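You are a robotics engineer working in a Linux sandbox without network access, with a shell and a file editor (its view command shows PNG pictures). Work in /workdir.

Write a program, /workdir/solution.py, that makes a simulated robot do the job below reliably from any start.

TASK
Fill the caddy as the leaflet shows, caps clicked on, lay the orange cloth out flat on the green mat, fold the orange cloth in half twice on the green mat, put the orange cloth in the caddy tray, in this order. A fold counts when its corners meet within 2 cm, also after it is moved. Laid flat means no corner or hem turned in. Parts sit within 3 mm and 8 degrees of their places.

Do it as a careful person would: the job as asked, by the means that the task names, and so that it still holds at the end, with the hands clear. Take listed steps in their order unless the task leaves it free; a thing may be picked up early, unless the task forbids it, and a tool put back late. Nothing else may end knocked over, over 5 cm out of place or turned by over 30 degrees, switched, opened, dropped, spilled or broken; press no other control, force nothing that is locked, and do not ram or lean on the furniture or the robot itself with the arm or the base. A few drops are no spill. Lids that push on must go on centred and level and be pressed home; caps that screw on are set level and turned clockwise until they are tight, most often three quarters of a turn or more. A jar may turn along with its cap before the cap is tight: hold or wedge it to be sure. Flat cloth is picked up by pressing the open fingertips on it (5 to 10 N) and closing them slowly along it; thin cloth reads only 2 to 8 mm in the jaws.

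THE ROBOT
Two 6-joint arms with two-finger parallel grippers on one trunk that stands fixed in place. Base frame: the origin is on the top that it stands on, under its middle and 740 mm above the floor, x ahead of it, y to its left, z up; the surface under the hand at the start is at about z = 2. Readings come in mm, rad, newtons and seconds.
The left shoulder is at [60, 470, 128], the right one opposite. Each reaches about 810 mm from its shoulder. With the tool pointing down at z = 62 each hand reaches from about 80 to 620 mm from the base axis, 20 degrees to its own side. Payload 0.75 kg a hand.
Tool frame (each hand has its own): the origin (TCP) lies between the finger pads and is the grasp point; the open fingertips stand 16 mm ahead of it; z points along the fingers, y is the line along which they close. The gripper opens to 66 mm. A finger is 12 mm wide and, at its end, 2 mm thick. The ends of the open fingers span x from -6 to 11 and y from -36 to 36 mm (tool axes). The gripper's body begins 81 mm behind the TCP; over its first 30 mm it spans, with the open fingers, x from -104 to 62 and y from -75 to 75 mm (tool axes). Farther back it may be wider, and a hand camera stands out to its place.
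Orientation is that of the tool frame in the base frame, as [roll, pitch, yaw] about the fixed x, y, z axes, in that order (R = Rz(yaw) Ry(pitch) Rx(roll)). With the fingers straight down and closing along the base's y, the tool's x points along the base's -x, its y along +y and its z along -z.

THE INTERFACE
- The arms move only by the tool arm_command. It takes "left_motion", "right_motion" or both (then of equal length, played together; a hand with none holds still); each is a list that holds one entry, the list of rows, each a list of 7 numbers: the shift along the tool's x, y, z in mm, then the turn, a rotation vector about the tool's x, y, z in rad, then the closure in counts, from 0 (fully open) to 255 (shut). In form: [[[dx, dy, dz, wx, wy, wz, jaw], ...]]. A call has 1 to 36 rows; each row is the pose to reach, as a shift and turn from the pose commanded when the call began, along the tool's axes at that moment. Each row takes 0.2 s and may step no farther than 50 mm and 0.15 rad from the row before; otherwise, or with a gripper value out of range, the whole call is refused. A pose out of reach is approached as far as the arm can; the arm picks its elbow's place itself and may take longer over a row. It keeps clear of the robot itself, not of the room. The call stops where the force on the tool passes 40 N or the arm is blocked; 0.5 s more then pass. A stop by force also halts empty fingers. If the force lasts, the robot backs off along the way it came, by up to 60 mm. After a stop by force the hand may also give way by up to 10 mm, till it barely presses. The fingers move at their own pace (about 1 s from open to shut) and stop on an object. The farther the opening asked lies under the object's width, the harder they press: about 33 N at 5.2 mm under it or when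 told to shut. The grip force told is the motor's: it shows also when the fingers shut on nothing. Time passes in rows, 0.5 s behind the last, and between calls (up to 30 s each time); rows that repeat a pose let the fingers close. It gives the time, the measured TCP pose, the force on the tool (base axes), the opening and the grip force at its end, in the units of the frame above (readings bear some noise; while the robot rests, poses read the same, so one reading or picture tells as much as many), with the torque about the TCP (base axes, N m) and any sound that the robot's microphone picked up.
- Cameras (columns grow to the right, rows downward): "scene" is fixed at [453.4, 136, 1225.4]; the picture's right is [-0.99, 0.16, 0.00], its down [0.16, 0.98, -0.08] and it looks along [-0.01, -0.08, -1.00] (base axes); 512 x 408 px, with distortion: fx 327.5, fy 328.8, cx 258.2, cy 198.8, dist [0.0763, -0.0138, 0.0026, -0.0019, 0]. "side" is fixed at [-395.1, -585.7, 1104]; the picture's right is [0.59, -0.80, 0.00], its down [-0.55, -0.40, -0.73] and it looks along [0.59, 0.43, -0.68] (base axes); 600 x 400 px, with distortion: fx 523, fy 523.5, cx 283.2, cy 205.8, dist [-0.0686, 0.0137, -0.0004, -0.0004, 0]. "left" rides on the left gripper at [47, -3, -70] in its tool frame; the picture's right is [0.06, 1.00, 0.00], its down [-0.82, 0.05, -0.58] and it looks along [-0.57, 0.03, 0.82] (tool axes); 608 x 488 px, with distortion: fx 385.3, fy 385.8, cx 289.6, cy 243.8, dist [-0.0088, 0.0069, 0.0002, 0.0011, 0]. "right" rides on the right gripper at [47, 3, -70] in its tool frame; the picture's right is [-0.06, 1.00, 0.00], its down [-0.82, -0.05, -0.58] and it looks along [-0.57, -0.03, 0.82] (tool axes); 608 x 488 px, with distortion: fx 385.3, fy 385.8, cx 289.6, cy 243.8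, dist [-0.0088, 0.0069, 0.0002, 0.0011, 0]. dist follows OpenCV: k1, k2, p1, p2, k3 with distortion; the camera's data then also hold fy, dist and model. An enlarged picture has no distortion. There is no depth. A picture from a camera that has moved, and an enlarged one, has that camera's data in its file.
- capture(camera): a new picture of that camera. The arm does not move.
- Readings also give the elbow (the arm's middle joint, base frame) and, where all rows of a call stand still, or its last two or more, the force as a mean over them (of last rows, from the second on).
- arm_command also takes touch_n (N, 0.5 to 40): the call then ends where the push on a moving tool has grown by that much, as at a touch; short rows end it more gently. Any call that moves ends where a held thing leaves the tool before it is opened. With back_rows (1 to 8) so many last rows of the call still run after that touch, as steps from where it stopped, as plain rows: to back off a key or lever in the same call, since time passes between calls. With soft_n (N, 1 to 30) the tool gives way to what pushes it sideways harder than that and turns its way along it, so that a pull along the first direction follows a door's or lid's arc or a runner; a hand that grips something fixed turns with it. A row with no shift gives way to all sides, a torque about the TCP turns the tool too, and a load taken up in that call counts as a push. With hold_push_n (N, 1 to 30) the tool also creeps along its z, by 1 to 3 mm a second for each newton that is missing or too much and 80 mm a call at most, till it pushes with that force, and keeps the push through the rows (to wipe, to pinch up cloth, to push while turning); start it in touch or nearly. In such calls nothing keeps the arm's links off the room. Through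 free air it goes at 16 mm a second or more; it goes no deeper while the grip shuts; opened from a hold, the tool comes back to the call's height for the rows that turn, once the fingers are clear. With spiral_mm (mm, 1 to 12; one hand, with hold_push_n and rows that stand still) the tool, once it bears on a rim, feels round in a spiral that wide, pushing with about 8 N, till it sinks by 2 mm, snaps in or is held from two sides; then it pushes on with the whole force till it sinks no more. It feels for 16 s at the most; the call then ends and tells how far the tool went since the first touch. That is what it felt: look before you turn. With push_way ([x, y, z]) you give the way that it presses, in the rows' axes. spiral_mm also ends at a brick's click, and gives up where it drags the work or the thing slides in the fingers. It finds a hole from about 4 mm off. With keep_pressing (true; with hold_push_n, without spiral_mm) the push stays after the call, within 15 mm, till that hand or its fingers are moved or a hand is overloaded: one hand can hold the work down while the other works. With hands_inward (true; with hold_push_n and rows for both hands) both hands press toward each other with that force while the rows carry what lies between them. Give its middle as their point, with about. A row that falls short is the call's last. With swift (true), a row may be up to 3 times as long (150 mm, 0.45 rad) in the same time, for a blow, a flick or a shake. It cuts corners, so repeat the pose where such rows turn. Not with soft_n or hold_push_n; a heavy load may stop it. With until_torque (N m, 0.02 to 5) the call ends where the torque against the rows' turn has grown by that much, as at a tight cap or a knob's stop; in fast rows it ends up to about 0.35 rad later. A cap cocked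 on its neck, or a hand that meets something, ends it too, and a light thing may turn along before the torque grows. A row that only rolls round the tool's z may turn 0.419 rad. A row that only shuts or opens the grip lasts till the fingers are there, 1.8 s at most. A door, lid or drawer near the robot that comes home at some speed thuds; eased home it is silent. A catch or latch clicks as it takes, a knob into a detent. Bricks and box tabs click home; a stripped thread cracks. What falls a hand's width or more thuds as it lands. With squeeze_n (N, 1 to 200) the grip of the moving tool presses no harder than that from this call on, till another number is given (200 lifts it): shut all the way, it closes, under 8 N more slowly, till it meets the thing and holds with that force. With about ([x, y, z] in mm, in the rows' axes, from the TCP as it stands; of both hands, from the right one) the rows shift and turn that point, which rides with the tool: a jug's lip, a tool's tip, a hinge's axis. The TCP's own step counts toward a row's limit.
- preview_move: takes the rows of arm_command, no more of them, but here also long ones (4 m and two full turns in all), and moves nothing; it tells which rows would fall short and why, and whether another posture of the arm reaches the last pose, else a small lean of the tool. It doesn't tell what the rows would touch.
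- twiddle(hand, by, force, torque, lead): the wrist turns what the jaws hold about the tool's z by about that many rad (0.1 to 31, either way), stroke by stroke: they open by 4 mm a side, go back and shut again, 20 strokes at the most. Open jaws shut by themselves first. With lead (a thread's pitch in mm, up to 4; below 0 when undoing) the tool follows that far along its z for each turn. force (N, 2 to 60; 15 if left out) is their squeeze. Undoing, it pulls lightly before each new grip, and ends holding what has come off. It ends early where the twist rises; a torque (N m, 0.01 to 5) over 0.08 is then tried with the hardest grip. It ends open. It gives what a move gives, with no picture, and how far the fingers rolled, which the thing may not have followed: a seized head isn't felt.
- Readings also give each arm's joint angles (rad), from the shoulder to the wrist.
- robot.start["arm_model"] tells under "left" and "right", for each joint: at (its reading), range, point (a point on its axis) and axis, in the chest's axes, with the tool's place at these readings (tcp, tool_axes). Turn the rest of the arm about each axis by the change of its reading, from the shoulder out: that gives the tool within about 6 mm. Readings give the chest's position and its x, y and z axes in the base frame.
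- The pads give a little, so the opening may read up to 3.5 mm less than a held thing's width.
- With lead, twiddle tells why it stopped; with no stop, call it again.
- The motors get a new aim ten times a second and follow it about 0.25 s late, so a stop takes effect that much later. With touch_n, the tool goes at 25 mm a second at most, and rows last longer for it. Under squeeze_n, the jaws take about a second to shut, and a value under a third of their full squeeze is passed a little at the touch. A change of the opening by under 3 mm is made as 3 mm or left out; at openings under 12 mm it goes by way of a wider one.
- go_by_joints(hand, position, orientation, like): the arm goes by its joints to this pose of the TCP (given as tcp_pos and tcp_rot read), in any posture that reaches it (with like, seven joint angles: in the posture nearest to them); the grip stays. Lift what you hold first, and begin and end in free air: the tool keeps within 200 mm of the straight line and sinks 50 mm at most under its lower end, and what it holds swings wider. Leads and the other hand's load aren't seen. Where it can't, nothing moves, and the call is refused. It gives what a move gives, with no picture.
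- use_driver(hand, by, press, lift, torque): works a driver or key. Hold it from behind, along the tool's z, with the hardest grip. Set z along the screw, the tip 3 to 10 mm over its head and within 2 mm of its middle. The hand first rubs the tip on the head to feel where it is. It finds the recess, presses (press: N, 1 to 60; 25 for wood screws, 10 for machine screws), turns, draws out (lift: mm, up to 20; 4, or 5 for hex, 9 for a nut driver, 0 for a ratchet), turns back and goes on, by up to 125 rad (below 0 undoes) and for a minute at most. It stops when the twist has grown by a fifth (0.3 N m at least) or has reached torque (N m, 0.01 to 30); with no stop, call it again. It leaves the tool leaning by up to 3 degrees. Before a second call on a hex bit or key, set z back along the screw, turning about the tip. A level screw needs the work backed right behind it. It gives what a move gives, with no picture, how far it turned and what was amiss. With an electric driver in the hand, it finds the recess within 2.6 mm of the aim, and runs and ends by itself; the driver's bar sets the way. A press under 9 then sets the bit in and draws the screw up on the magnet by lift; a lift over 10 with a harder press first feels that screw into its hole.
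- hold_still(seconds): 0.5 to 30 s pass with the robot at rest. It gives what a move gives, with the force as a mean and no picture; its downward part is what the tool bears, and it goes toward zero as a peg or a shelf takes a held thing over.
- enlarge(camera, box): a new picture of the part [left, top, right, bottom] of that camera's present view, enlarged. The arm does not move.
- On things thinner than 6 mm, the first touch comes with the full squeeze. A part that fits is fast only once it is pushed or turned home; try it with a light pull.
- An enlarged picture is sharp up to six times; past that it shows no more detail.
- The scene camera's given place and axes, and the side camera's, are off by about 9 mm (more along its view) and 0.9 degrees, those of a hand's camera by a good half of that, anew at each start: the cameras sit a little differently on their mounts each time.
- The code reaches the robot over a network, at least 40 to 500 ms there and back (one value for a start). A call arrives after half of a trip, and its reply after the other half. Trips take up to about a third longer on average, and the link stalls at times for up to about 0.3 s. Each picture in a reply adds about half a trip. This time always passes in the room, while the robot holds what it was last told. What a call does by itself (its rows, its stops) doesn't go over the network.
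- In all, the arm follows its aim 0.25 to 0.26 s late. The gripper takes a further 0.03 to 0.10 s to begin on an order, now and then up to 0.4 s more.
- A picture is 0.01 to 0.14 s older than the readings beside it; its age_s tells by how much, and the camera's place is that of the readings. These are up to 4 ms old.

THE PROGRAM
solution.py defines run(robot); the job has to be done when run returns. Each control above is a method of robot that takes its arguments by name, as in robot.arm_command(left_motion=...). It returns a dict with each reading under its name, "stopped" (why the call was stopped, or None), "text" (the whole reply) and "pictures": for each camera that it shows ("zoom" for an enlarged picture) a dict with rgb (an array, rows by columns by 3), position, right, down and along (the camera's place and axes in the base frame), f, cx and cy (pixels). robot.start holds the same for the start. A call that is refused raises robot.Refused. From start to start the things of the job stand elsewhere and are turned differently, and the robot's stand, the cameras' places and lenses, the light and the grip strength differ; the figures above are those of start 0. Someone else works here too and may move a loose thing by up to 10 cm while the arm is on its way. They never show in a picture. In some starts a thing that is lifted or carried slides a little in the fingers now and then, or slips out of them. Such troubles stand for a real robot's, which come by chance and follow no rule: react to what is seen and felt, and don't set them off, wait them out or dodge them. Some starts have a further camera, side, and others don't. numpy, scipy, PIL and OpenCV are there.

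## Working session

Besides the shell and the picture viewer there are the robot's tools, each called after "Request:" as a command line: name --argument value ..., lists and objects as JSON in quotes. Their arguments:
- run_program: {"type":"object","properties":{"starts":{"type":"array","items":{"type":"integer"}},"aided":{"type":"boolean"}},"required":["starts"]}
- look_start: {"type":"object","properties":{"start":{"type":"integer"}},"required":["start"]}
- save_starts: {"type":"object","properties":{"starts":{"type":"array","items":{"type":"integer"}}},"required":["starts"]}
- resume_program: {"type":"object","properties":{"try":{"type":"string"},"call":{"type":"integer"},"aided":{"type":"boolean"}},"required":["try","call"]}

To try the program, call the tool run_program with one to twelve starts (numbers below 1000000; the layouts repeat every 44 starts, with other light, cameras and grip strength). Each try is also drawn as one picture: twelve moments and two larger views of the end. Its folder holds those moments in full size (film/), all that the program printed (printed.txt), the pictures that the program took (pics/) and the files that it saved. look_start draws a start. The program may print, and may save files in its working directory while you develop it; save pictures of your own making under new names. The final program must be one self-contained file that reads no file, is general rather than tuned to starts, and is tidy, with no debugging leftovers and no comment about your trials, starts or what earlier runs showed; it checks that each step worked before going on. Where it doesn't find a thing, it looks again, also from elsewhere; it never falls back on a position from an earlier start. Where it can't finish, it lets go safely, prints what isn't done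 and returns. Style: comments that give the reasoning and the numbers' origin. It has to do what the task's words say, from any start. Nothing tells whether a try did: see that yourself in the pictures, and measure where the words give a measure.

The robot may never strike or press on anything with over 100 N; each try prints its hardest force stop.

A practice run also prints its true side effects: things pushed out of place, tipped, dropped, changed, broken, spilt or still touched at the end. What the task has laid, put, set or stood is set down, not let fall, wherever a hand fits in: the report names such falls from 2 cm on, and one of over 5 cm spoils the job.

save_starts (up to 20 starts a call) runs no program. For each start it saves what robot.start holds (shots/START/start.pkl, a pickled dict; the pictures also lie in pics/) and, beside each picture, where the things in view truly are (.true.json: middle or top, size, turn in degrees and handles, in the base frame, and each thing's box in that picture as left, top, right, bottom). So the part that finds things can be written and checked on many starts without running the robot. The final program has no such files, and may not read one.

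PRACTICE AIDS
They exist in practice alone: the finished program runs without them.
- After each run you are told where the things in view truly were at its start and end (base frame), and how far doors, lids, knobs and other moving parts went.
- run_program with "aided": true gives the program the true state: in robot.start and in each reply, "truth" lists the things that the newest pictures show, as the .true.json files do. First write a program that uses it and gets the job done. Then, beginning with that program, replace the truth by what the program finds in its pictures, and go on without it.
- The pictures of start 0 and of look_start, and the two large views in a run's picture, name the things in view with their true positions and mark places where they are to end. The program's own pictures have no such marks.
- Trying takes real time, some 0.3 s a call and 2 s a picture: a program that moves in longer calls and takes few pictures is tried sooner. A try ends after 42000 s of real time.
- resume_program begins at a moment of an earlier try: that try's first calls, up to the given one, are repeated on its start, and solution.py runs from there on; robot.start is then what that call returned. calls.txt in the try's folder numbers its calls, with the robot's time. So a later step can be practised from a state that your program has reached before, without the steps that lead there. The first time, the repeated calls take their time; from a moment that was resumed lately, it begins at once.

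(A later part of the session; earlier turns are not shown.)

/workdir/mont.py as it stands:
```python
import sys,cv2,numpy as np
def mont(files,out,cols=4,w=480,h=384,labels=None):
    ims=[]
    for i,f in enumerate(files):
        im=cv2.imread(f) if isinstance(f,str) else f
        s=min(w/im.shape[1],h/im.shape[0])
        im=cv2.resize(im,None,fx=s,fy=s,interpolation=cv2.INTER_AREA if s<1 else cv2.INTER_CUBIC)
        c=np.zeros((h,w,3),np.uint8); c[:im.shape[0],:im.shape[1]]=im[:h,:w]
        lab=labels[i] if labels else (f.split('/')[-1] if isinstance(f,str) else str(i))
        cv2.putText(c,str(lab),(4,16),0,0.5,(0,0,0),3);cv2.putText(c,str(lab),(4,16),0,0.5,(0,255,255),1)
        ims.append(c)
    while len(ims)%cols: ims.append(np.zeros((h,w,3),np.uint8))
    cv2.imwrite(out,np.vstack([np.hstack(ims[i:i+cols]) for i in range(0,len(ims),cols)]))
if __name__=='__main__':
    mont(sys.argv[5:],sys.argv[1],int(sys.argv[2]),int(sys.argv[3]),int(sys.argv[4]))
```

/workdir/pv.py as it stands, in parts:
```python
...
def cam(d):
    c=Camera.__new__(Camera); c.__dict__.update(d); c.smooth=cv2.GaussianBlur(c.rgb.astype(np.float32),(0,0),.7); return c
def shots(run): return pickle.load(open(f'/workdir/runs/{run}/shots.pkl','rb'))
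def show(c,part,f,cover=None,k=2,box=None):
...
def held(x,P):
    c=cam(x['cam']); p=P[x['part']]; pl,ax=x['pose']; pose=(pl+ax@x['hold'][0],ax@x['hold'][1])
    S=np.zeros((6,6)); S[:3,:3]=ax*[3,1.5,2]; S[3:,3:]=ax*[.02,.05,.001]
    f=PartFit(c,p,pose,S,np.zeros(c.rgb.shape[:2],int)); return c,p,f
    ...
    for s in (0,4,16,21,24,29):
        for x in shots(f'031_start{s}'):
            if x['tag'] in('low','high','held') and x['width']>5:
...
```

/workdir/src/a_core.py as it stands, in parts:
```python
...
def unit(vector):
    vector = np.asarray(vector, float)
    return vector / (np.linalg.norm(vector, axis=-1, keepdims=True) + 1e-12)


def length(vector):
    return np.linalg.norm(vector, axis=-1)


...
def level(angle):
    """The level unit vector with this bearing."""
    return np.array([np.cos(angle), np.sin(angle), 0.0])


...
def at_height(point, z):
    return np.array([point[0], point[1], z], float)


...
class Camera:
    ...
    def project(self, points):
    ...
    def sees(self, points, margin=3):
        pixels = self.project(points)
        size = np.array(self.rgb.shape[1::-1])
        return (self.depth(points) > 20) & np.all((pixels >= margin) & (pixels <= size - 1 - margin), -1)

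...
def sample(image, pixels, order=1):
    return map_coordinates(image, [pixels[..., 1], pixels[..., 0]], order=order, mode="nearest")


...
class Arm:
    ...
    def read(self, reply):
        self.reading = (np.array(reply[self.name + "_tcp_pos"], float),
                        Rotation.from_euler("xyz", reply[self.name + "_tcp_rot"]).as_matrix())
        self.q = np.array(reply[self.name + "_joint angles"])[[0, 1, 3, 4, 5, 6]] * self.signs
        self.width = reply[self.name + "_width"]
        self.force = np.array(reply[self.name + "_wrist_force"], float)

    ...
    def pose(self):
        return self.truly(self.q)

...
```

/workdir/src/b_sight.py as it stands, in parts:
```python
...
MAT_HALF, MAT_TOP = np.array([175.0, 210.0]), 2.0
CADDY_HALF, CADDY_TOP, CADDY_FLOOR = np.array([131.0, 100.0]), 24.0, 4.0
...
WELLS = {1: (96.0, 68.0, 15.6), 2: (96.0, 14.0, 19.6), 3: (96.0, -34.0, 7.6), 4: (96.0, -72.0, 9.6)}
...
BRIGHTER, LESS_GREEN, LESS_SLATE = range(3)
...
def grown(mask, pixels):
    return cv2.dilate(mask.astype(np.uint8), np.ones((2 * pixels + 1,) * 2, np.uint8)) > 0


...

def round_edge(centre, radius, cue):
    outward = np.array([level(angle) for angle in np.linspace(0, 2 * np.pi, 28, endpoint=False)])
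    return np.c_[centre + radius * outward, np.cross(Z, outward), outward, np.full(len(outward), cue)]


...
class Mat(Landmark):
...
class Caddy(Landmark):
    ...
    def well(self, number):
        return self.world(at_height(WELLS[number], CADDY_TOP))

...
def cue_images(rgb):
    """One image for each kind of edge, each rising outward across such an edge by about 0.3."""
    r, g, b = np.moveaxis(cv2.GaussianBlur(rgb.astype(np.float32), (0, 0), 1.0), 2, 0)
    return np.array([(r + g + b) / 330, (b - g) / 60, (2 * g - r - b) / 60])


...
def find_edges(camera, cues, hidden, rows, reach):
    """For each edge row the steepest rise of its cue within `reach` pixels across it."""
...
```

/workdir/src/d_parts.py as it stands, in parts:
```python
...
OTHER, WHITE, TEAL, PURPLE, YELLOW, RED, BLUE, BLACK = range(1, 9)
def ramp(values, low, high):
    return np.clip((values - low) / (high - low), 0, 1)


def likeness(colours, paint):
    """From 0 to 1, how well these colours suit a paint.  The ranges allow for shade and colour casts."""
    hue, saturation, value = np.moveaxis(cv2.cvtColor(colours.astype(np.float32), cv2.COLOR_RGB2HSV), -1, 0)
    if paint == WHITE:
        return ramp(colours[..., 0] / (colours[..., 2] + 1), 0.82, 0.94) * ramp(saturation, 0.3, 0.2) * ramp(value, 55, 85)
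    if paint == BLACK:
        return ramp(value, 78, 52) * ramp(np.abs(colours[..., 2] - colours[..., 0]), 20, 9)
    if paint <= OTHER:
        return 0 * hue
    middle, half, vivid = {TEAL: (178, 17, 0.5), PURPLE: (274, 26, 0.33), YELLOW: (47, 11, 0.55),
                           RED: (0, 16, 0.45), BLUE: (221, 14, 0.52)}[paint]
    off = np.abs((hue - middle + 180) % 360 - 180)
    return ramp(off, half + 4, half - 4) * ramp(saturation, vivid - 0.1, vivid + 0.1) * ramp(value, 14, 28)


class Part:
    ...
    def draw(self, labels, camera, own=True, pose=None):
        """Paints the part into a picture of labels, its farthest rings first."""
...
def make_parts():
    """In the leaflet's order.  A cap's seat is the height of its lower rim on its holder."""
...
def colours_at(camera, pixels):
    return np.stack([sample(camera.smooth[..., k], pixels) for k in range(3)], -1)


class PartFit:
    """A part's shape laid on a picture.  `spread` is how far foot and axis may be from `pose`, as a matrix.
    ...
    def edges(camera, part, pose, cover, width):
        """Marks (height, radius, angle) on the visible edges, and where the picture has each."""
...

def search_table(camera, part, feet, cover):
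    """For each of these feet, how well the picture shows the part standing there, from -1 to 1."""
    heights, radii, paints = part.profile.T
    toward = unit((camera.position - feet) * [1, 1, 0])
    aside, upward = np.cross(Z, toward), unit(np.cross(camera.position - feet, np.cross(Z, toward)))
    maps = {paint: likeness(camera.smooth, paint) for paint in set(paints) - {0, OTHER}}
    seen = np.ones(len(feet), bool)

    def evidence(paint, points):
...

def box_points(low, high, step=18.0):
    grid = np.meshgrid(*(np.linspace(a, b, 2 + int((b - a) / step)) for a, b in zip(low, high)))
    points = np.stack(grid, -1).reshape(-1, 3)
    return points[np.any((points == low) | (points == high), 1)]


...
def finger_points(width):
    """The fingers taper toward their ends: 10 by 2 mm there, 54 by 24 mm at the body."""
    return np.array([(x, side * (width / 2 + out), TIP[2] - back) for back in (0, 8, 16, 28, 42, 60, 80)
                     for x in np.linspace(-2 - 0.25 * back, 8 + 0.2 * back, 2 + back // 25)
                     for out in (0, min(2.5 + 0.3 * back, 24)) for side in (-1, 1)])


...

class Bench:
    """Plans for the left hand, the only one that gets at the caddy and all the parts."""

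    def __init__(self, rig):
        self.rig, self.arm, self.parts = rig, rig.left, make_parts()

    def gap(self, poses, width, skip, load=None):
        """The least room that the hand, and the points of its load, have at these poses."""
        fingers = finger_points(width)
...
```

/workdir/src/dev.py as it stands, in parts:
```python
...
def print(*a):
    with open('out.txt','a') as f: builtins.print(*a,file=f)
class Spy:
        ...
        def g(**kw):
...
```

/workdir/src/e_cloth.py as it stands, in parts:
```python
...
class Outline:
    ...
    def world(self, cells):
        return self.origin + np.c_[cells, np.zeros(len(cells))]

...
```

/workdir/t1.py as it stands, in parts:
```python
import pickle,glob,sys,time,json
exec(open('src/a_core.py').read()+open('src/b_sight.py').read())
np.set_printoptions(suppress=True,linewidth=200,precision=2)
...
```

View /workdir/v/m.png

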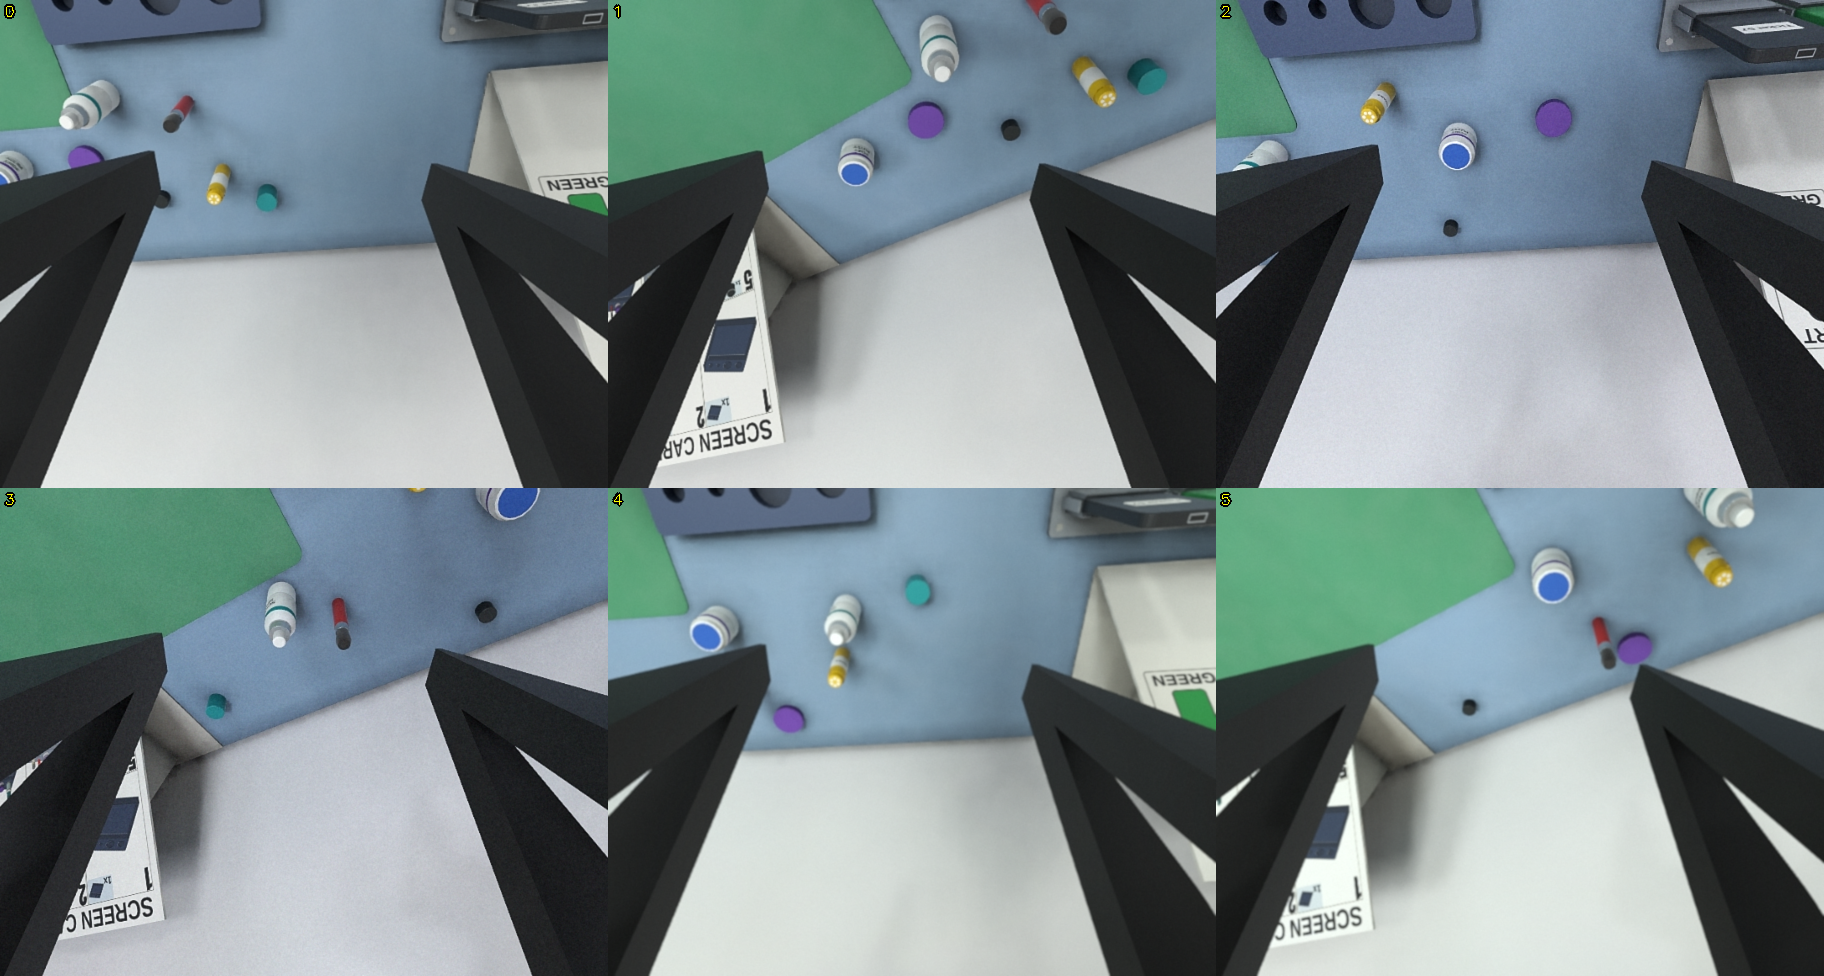

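```bash
cd /workdir && python3 - <<'E'
s=open('src/d_parts.py').read()
a=s.index('def search_table'); b=s.index('def box_points')
s=s[:a]+'''def standing_score(camera, part, feet, cover):
    """For each of these feet, how well the picture shows the part standing there, and how much of it."""
    heights, radii, paints = part.profile.T
    toward = unit((camera.position - feet) * [1, 1, 0])
    aside = np.cross(Z, toward)

    def evidence(paint, offset):
        pixels = camera.project(feet + offset)
        shown = camera.sees(feet + offset, 0) & (sample(cover, pixels, 0) == 0)
        return np.where(shown, likeness(colours_at(camera, pixels)[None], paint)[0], np.nan)

    scores = {}
    for k in np.nonzero(paints > OTHER)[0]:
        z, r, rise = heights[k:k + 2].mean(), radii[k:k + 2].mean(), heights[k + 1] - heights[k]
        if radii[k + 1] == 0:
            inner = [z * Z + 1.3 * r * way for way in (toward, -toward, aside, -aside)]
        else:
            inner = [h * Z + r * (np.cos(a) * toward + np.sin(a) * aside) for a in (-0.7, 0, 0.7) if rise > 3.5
                     for h in np.linspace(heights[k], heights[k + 1], 3 + int(rise / 20))[1:-1]]
        scores.setdefault(paints[k], []).extend(evidence(paints[k], offset) for offset in inner)
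    # Its first paint must end at its foot and its sides, or any large patch of it would do.
    halo = [(radii[0] + 5) * toward] + [side * (radii[0] + 4) * aside + heights[1] / 3 * Z for side in (-1, 1)]
    beyond = np.nan_to_num([evidence(paints[0], offset) for offset in halo]).mean(0)
    means = [np.nansum(values, 0) / np.maximum(np.isfinite(values).sum(0), 1) for values in scores.values()]
    shown = np.isfinite(np.vstack(list(scores.values()))).mean(0)
    return (np.mean(means, 0) + np.min(means, 0)) / 2 - beyond, ramp(shown, 0.5, 1)


def find_standing(part, views, feet):
    """The foot, of those given, on which the views (camera, cover) agree best; None if there is none."""
    likely = np.zeros(len(feet), bool)
    for camera, _ in views:
        middles = feet + min(part.height, 24) / 2 * Z
        likely |= camera.sees(middles, 0) & (sample(likeness(camera.smooth, part.profile[0, 2]), camera.project(middles)) > 0.3)
    if not likely.any():
        return None
    feet = feet[likely]
    scores, weights = np.moveaxis([standing_score(camera, part, feet, cover) for camera, cover in views], 1, 0)
    total = (scores * weights).sum(0) / (0.2 + weights.sum(0))
    DEBUG.append((feet, total))
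    return feet[np.argmax(total)] if total.max() > 0.35 else None


DEBUG = []


def finger_cover(camera, pose, width):
    """A picture of labels with -1 on the hand's own fingers."""
    cover = np.zeros(camera.rgb.shape[:2], np.int32)
    points = finger_points(width)
    for side in (-1, 1):
        finger = pose[0] + points[(points[:, 1] * side > 0) & (points[:, 2] > -50)] @ pose[1].T
        cv2.fillConvexPoly(cover, cv2.convexHull(camera.project(finger).astype(np.int32)), -1)
    return cover


'''+s[b:]
open('src/d_parts.py','w').write(s)
E
cat > ps.py <<'E'
from pv import *
def table(mat,caddy,lo=(-200,-240),hi=(368,585),step=2.):
    own=np.stack(np.meshgrid(np.arange(lo[0],hi[0],step),np.arange(lo[1],hi[1],step),[0.]),-1).reshape(-1,3); own[:,2]=MAT_TOP*np.all(np.abs(own[:,:2])<MAT_HALF,1)
    f=mat.world(own); return f[np.any(np.abs(caddy.own(f)[:,:2])>CADDY_HALF+5,1)&~((own[:,0]>165)&(own[:,1]<-20))]
for s in (0,4,16,21,24,29):
    X_=[x for x in shots(f'031_start{s}') if x['tag']=='over']; P=make_parts(); caddy=Caddy(X_[0]['caddy']); mat=Mat(X_[0]['mat'],caddy); feet=table(mat,caddy); t=time.time(); o=[]
    V=[(cam(x['cam']),) for x in X_]; V=[(c,finger_cover(c,x['pose'],x['width'])) for (c,),x in zip(V,X_)]
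    for p in sorted(P,key=lambda p:-p.height):
        f=find_standing(p,V,feet); tr=X_[-1]['truth'][p.name][0]; F,T=DEBUG[-1]; far=length(F-tr)>15
        if f is None: o.append(f'{p.name[:5]} NONE {T.max():.2f}'); continue
        fits=[PartFit(c,p,(f,Z),np.diag([3,3,.3,0,0,0]),cv) for c,cv in V]; b=max(fits,key=lambda b:b.count); p.foot=b.pose[0]
        o.append(f'{p.name[:5]} {T.max():.2f}/{T[far].max() if far.any() else 0:.2f} e{length(f-tr):.1f}>{length(p.foot-tr):.1f} {b.share:.1f}'.replace('0.','.'))
        for c,cv in V: p.draw(cv,c,False)
    print(s,' | '.join(o),f'{time.time()-t:.1f}s')
E
python3 ps.py
```

```text
0 spray NONE 0.26 | brush .44/.00 e1.4>1.1 .6 | swab  .68/.18 e3.2>1.3 .8 | putty NONE 0.28 | teal  .91/.30 e1.1>1.3 1.0 | black .75/.21 e.0>1.2 1.0 | purpl .85/.32 e5.0>.8 1.0 0.6s
4 spray NONE 0.24 | brush .48/.00 e1.0>.4 .7 | swab  .42/.06 e1.4>1.0 .7 | putty NONE 0.30 | teal  .83/.33 e1.1>1.4 1.0 | black .75/.43 e1.4>.9 1.0 | purpl .83/.36 e2.0>1.1 1.0 0.4s
16 spray NONE 0.21 | brush .77/.10 e2.2>1.7 1.0 | swab  .85/.38 e1.0>.9 .9 | putty NONE 0.29 | teal  .76/.31 e2.3>1.4 1.0 | black .83/.41 e.0>.7 1.0 | purpl .88/.39 e4.1>.7 1.0 0.4s
21 spray .43/.11 e1.4>.6 .8 | brush .51/-.07 e1.0>.7 .7 | swab  NONE 0.32 | putty NONE 0.22 | teal  .83/.34 e1.5>.8 1.0 | black .70/.28 e1.4>1.3 1.0 | purpl .83/.36 e5.1>.5 1.0 0.4s
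24 spray .36/.15 e1.0>.6 .8 | brush .80/-.00 e1.4>1.0 .9 | swab  .83/.18 e1.4>.7 .9 | putty NONE 0.26 | teal  .89/.33 e1.5>.8 1.0 | black .82/.59 e1.0>.2 1.0 | purpl .83/.36 e3.2>.3 1.0 0.6s
29 spray NONE 0.20 | brush .43/-.00 e1.4>2.5 .8 | swab  .60/.23 e1.4>2.1 .8 | putty NONE 0.28 | teal  .79/.31 e4.2>1.0 1.0 | black .62/.62 e312.5>312.5 .0 | purpl .91/.39 e3.0>1.5 1.0 0.4s
```

```bash
cd /workdir && cat > ps2.py <<'E'
from pv import *
for s in (0,4,16,21,24,29):
    P=make_parts(); o={}
    for x in shots(f'031_start{s}'):
      if x['tag']=='over':
        c=cam(x['cam']); cv=finger_cover(c,x['pose'],x['width'])
        for p in P:
            f=PartFit(c,p,(x['truth'][p.name][0],Z),np.diag([3,3,.3,0,0,0]),cv)
            if f.count<12: continue
            L=np.zeros(cv.shape,np.int32); p.draw(L,c,pose=f.pose); L[cv<0]=-1
            o.setdefault(p.name[:5],[]).append(' '.join(f'{likeness(c.smooth,k)[L==k].mean():.1f}' for k in np.unique(L) if k>OTHER)+f' s{f.share:.1f}')
    print(s,' | '.join(k+' '+', '.join(v) for k,v in o.items()).replace('0.','.'))
E
python3 ps2.py
```

```text
0 spray .8 .1 s.8, .8 .0 s.8 | putty .6 .1 .5 s.9, .7 .0 .7 s.7 | swab  .9 .5 s.7, .9 .7 s.8 | teal  .8 s1.0, .9 s1.0 | purpl .9 s1.0, .9 s1.0 | black .6 s1.0, .7 s1.0 | brush .4 .4 s.6, .7 .5 s.4
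4 spray 1.0 .0 s.9, 1.0 .0 s.7 | putty .9 .0 .7 s.7, .9 .0 .7 s.7 | swab  .9 .5 s.7 | purpl .9 s1.0 | brush .6 .3 s.7, .8 .3 s.5 | teal  .8 s1.0 | black .6 s1.0
16 spray 1.0 .0 s.6 | swab  .9 .7 s.8, .9 .7 s.9 | teal  .8 s1.0 | purpl .9 s1.0, 1.0 s1.0 | brush .7 s1.0, .7 .7 s1.0 | putty .9 .0 .7 s.8 | black .8 s1.0
21 spray .5 .4 s.7, .6 .4 s.8 | putty .5 .0 .8 s.7, .5 .1 .9 s.8 | swab  .8 .5 s.7 | purpl .9 s1.0 | black .5 s1.0, .7 s1.0 | teal  .8 s1.0 | brush .6 .4 s.7
24 spray .8 .2 s.9, .9 .1 s.8 | putty .7 .0 .8 s.7, .8 .0 .9 s.9 | swab  .9 .5 s.8, .9 .7 s.9 | teal  .8 s1.0, .9 s1.0 | black .6 s1.0, .8 s1.0 | brush .6 .5 s.9, .7 .8 s1.0 | purpl .9 s1.0
29 spray .8 .0 s.8, .9 .0 s.7 | putty .7 .0 .7 s.8, .7 .0 .7 s.8 | swab  .9 .4 s.7, .9 .6 s.8 | teal  .8 s1.0 | purpl .8 s1.0, .9 s1.0 | black .3 s.9 | brush .6 .3 s.9
```

```bash
cd /workdir && python3 - <<'E'
s=open('src/d_parts.py').read()
s=s.replace('''return ramp(value, 78, 52) * ramp(np.abs(colours[..., 2] - colours[..., 0]), 20, 9)''','''return ramp(value, 100, 70) * ramp(np.abs(colours[..., 2] - colours[..., 0]), 22, 10)''')
s=s.replace("for a in (-0.7, 0, 0.7) if rise > 3.5","for a in (-0.7, 0, 0.7) if rise > 7.5")
s=s.replace('''        scores.setdefault(paints[k], []).extend(evidence(paints[k], offset) for offset in inner)
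''','''        for offset in inner:
            scores.setdefault(paints[k], []).append(evidence(paints[k], offset))
''')
a=s.index('    DEBUG.append'); b=s.index('def finger_cover')
s=s[:a]+'''    # The best few candidates are checked by their edges.
    for _ in range(4):
        best = feet[np.argmax(total)]
        if total.max() < 0.3:
            break
        fits = [PartFit(camera, part, (best, Z), np.diag([4, 4, 0.3, 0, 0, 0]), cover, 4) for camera, cover in views]
        fit = max(fits, key=lambda fit: fit.count * fit.share)
        DEBUG.append((feet, total.copy(), fit))
        if fit.good:
            return fit.pose[0]
        total[length(feet - best) < 12] = 0
    return None


DEBUG = []


'''+s[b:]
open('src/d_parts.py','w').write(s)
s=open('ps.py').read()
a=s.index('    for p in sorted')
s=s[:a]+'''    for p in [P[k] for k in (1,0,2,6,3,4,5)]:
        DEBUG.clear(); f=find_standing(p,V,feet); tr=X_[-1]['truth'][p.name][0]
        if f is None: o.append(f'{p.name[:5]} NONE {len(DEBUG)}'); continue
        F,T,b=DEBUG[-1]; far=length(F-tr)>15; p.foot=f
        o.append(f'{p.name[:5]} {T.max():.2f}/{T[far].max() if far.any() else 0:.2f} e{length(p.foot-tr):.1f} {b.share:.1f}'.replace('0.','.')+'!'*(len(DEBUG)-1))
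        for c,cv in V: p.draw(cv,c,False)
    print(s,' | '.join(o),f'{time.time()-t:.1f}s')
# close views: every part searched in every 'pre' picture
bad=0;n=0;E=[]
for s in (0,4,16,21,24,29):
  for x in shots(f'031_start{s}'):
    if x['tag']!='pre': continue
    P=make_parts(); c=cam(x['cam']); cv=finger_cover(c,x['pose'],x['width']); caddy=Caddy(x['caddy']); mat=Mat(x['mat'],caddy); feet=table(mat,caddy)
    p=next(p for p in P if p.name==x['part']); tr=x['truth'][p.name][0]
    for q in P:
        if q is not p and (x['truth'][q.name][1] or 0)<10: q.draw(cv,c,False,(x['truth'][q.name][0],Z))
    DEBUG.clear(); f=find_standing(p,[(c,cv)],feet[length(feet-tr)<120]); n+=1
    if f is None or length(f-tr)>2.5: print(s,p.name,'miss' if f is None else f-tr,len(DEBUG),DEBUG and (DEBUG[0][1].max(),DEBUG[0][2].share),c.sees(tr))
    else: E.append(np.r_[f-tr,DEBUG[-1][1].max()*10,DEBUG[-1][2].share*10])
E=np.array(E); print(n,E.mean(0),E.std(0),E.min(0))
'''
open('ps.py','w').write(s)
E
python3 ps.py
```

```text
0 putty .71/.25 e1.1 .7 | spray .84/.50 e.7 .8 | swab  .68/.18 e1.3 .8 | brush .56/.00 e1.4 .9 | teal  .91/.30 e1.3 1.0 | purpl .85/.32 e.8 1.0 | black .82/.27 e1.2 1.0 0.6s
4 putty .91/.21 e2.1 .7 | spray .90/.61 e1.8 .7 | swab  .42/.06 e1.0 .7 | brush .72/.00 e.8 .8 | teal  .83/.33 e1.4 1.0 | purpl .83/.36 e1.1 1.0 | black .83/.55 e1.0 1.0 0.5s
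16 putty .83/.24 e1.7 .8 | spray .83/.83 e1.8 .6 | swab  .85/.38 e.9 .9 | brush .83/.13 e1.7 1.0 | teal  .76/.31 e1.4 1.0 | purpl .88/.39 e.7 1.0 | black .83/.45 e.7 1.0 0.5s
21 putty .54/.27 e1.3 .7 | spray .65/.56 e.6 .8 | swab  .32/.23 e1.0 .8 | brush .73/.00 e.7 .9 | teal  .83/.34 e.8 1.0 | purpl .83/.36 e.5 1.0 | black .80/.36 e1.2 1.0 0.5s
24 putty .71/.33 e.9 .8 | spray .89/.79 e.6 .8 | swab  .83/.18 e.8 .9 | brush .82/.07 e1.0 1.0 | teal  .89/.33 e.8 1.0 | purpl .83/.36 e.3 1.0 | black .89/.64 e.2 1.0 0.5s
29 putty .79/.23 e3.5 .8 | spray .73/.46 e1.2 .8 | swab  .60/.23 e2.2 .8 | brush .71/.08 e2.6 .9 | teal  .79/.31 e1.0 1.0 | purpl .91/.39 e1.5 1.0 | black .55/.55 e1.0 1.0!!! 0.5s
0 putty pot miss 1 (np.float64(0.3125), np.float64(0.15521628498727735)) True
0 swab tube miss 0 [] True
0 brush miss 1 (np.float64(0.35654939356304355), np.float64(0.4308510638297872)) True
4 teal cap miss 2 (np.float64(0.49873121579488117), np.float64(0.10666666666666667)) False
16 putty pot miss 0 [] False
16 putty pot miss 2 (np.float64(0.3125), np.float64(0.03676470588235294)) True
21 putty pot miss 0 [] True
24 putty pot miss 1 (np.float64(0.3099272275964419), np.float64(0.046753246753246755)) True
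24 teal cap miss 2 (np.float64(0.4982927242914836), np.float64(0.19753086419753085)) False
24 teal cap [ 1.6 -2.1 -0.7] 2 (np.float64(0.5), np.float64(0.23076923076923078)) False
29 putty pot miss 2 (np.float64(0.4347068733639188), np.float64(0.03931203931203931)) True
29 swab tube miss 1 (np.float64(0.4166666666666667), np.float64(0.10612244897959183)) True
48 [ 0.5  0.7 -0.2  7.7  8.2] [0.6 0.5 0.7 0.9 1.1] [-0.7 -0.4 -1.9  4.6  5.9]
```

```bash
cd /workdir && python3 - <<'E'
from pv import *
ims=[]
for s,n in ((0,'putty pot'),(0,'swab tube'),(0,'brush'),(4,'teal cap'),(16,'putty pot'),(21,'putty pot'),(24,'putty pot'),(24,'teal cap'),(29,'swab tube')):
    for x in shots(f'031_start{s}'):
        if x['tag']=='pre' and x['part']==n:
            c=cam(x['cam']); im=c.rgb[...,::-1].copy(); u=c.project(x['truth'][n][0]); cv2.circle(im,tuple(u.astype(int).tolist()),4,(0,0,255),-1)
            cv2.putText(im,f"{s} {n} {length(x['truth'][n][0]-x['guess'][n]):.0f} {np.arccos(-x['pose'][1][2,2]):.2f}",(10,470),0,.8,(0,255,255),2); ims.append(im)
mont(ims,'v/m.png',5,380,305)
E
```

```text
(no output)
```

View /workdir/v/m.png

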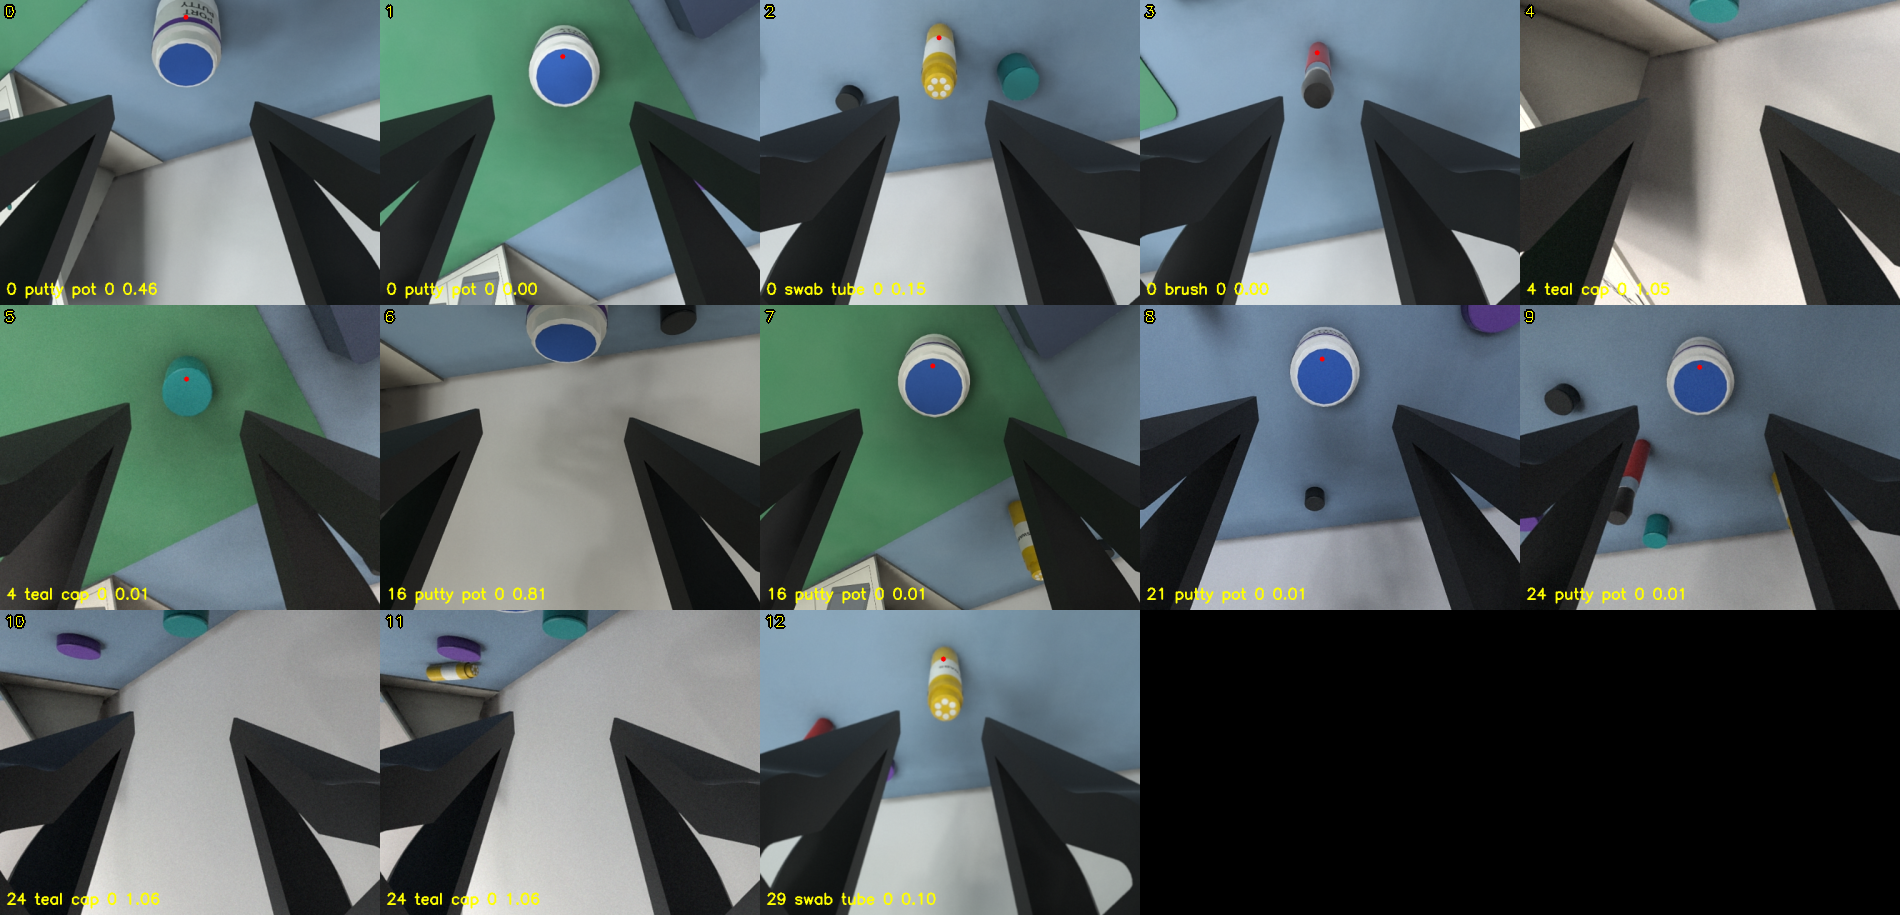

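```bash
cd /workdir && python3 - <<'E'
s=open('src/d_parts.py').read()
a=s.index('def find_standing'); b=s.index('def finger_cover')
s=s[:a]+'''def find_standing(part, views, feet):
    """The foot, near one of those given, on which the views (camera, cover) agree best; or None."""
    likely, middles = np.zeros(len(feet), bool), feet + min(part.height, 24) / 2 * Z
    for camera, _ in views:
        painted = np.max([likeness(camera.smooth, paint) for paint in part.profile[:, 2]], 0)
        likely |= camera.sees(middles, 0) & (sample(painted, camera.project(middles)) > 0.3)
    if not likely.any():
        return None
    feet = feet[likely]
    scores, weights = np.moveaxis([standing_score(camera, part, feet, cover) for camera, cover in views], 1, 0)
    total, best = (scores * weights).sum(0) / (0.2 + weights.sum(0)), (0, None)
    # The best few candidates are checked by their edges.
    for _ in range(5):
        foot = feet[np.argmax(total)]
        if total.max() > 0.25:
            fit = max((PartFit(camera, part, (foot, Z), np.diag([4, 4, 0.3, 0, 0, 0]), cover, 4) for camera, cover in views),
                      key=lambda fit: fit.count * fit.share)
            if fit.good and total.max() * fit.share > best[0]:
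                best = (total.max() * fit.share, fit.pose[0])
        total[length(feet - foot) < 12] = 0
    return best[1]


def find_well(camera, centre, radius, cover):
    """The middle of the dark well that is within some 8 mm of `centre`; or None."""
    cues, hidden = cue_images(camera.rgb), grown(cover < 0, 3)
    rim = round_edge(centre, radius, BRIGHTER, 60)

    def contrast(shift):
        inner, outer = (camera.project(rim[:, :3] + shift + side * rim[:, 6:9]) for side in (-1.2, 1.2))
        shown = camera.sees(rim[:, :3] + shift) & (sample(hidden, inner, 0) == 0) & (sample(hidden, outer, 0) == 0)
        return (shown * (sample(cues[BRIGHTER], outer) - sample(cues[BRIGHTER], inner)).clip(-0.3, 0.3)).sum()

    def misses(change):
        return ((camera.project(rim[found, :3] + at_height(change, 0)) - pixels[found]) * normals[found]).sum(1)

    shift = max((x * X + y * Y for x in np.arange(-8, 8.1) for y in np.arange(-8, 8.1)), key=contrast)[:2]
    for reach in (6, 3):
        rows = np.c_[rim[:, :3] + at_height(shift, 0), rim[:, 3:]]
        shown, found, pixels, normals = find_edges(camera, cues, hidden, rows, reach)
        if found.sum() < 15:
            return None
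        shift = least_squares(misses, shift, loss="soft_l1", f_scale=0.5).x
    return centre + at_height(shift, 0) if (np.abs(misses(shift)) < 1.5).sum() > 0.65 * shown.sum() else None


'''+s[b:]
a=s.index('class Bench:')
open('src/d_parts.py','w').write(s[:a].rstrip('\n')+'\n')
open('/tmp/bench_old.py','w').write(s[a:])
s=open('src/b_sight.py').read()
s=s.replace('''def round_edge(centre, radius, cue):
    outward = np.array([level(angle) for angle in np.linspace(0, 2 * np.pi, 28, endpoint=False)])''','''def round_edge(centre, radius, cue, count=28):
    outward = np.array([level(angle) for angle in np.linspace(0, 2 * np.pi, count, endpoint=False)])''')
open('src/b_sight.py','w').write(s)
E
cat > pw.py <<'E'
from pv import *
ims=[]
for s in (0,4,16,21,24,29):
    P={p.name:p for p in make_parts()}; o=[]
    for x in shots(f'031_start{s}'):
        if x['tag'] in('high','low') and x['width']>5:
            c,p,f=held(x,P); cv=finger_cover(c,x['pose'],x['width']); p.draw(cv,c,False,f.pose)
            if p.well:
                for q in P.values():
                    if q is not p and q.well and abs(x['truth'][q.name][0][2]-4)<2: q.draw(cv,c,False,(x['truth'][q.name][0],Z))
                w0=Caddy(x['caddy']).well(p.well); w=find_well(c,w0,WELLS[p.well][2],cv); o.append(f"{p.name[:3]}{x['tag'][0]} {None if w is None else (w-w0)[:2]}")
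            elif (x['truth'][p.on.name][1] or 0)<5 and abs(x['truth'][p.on.name][0][2]-4)<2:
                tr=x['truth'][p.on.name][0]; g=PartFit(c,p.on,(tr,Z),np.diag([3,3,.3,.01,.01,0]),cv); o.append(f"{p.name[:3]}{x['tag'][0]} {(g.pose[0]-tr)[:2]} {g.count}/{g.share:.1f}")
                if x['tag']=='high' and len(ims)<6: ims.append(show(c,p.on,g,cv,3,True))
    print(s,' | '.join(o).replace('0.','.').replace('  ',' '))
mont(ims,'v/m.png',6,300,400)
E
python3 pw.py; sed -n 1,400p src/e_cloth.py | grep -n "rig.look\|rig.picture\|learn_from"
```

```text
0 sprh [-.1 . ] | sprl None | puth [6.8 6.4] | putl [6.5 6.3] | swah [6.7 6.7] | swal [6.4 6.3] | teah [.1 .5] 119/.7 | teal [.5 .6] 194/.8 | purh [.3 1.6] 254/.9 | purl [2.6 3. ] 24/.3 | bruh None | brul [ 6.8 -4.6]
4 sprh [-.2 .1] | sprl [.3 .1] | puth None | putl [5.3 4.4] | swah [ 6.4 1.1] | swal [ 6.7 1.4] | teah [2.2 1.2] 143/.6 | teal [2.4 1.6] 133/.5 | purh [ .8 -.6] 190/.9 | purl [ 1.8 -1.5] 144/.6 | bruh None | brul [-2.3 -8. ]
16 sprh [-.2 .3] | sprl [.2 .1] | puth [ .4 -4.5] | putl None | swah None | swal [-1.7 -2.8] | teah [1.3 1.1] 172/.6 | teal [1.8 .8] 193/.7 | purh [ .7 -1. ] 225/.9 | purl [ 1.3 -3.8] 176/.7 | blah [. 1.2] 150/.7 | blal [-.2 1.3] 158/.7 | bruh [-8.9 -8.2] | brul [-8.2 -8.9]
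21 sprh [. .] | sprl [ .2 -.1] | puth [ .3 -1.5] | putl None | swah [-.6 -.8] | swal [-.6 -1.1]
24 sprh [-.1 .1] | sprl [ .1 -.2] | swah None | swal [-9.6 -.5] | bruh [-.9 -9.1] | brul [-.6 -8.9]
29 sprh [-.1 . ] | sprl [ .1 -. ] | puth [8.1 4.8] | putl [8.4 4.4] | swah [5.9 3.6] | swal [6.3 3.3] | teah [1.9 .2] 134/.6 | teal [2. .2] 132/.6 | bruh None | brul None
128:        return Outline([rig.look(arm) for arm in rig.arms], around)
136:            close = Outline([rig.picture(p.arm)], p.vertex, 90)
```

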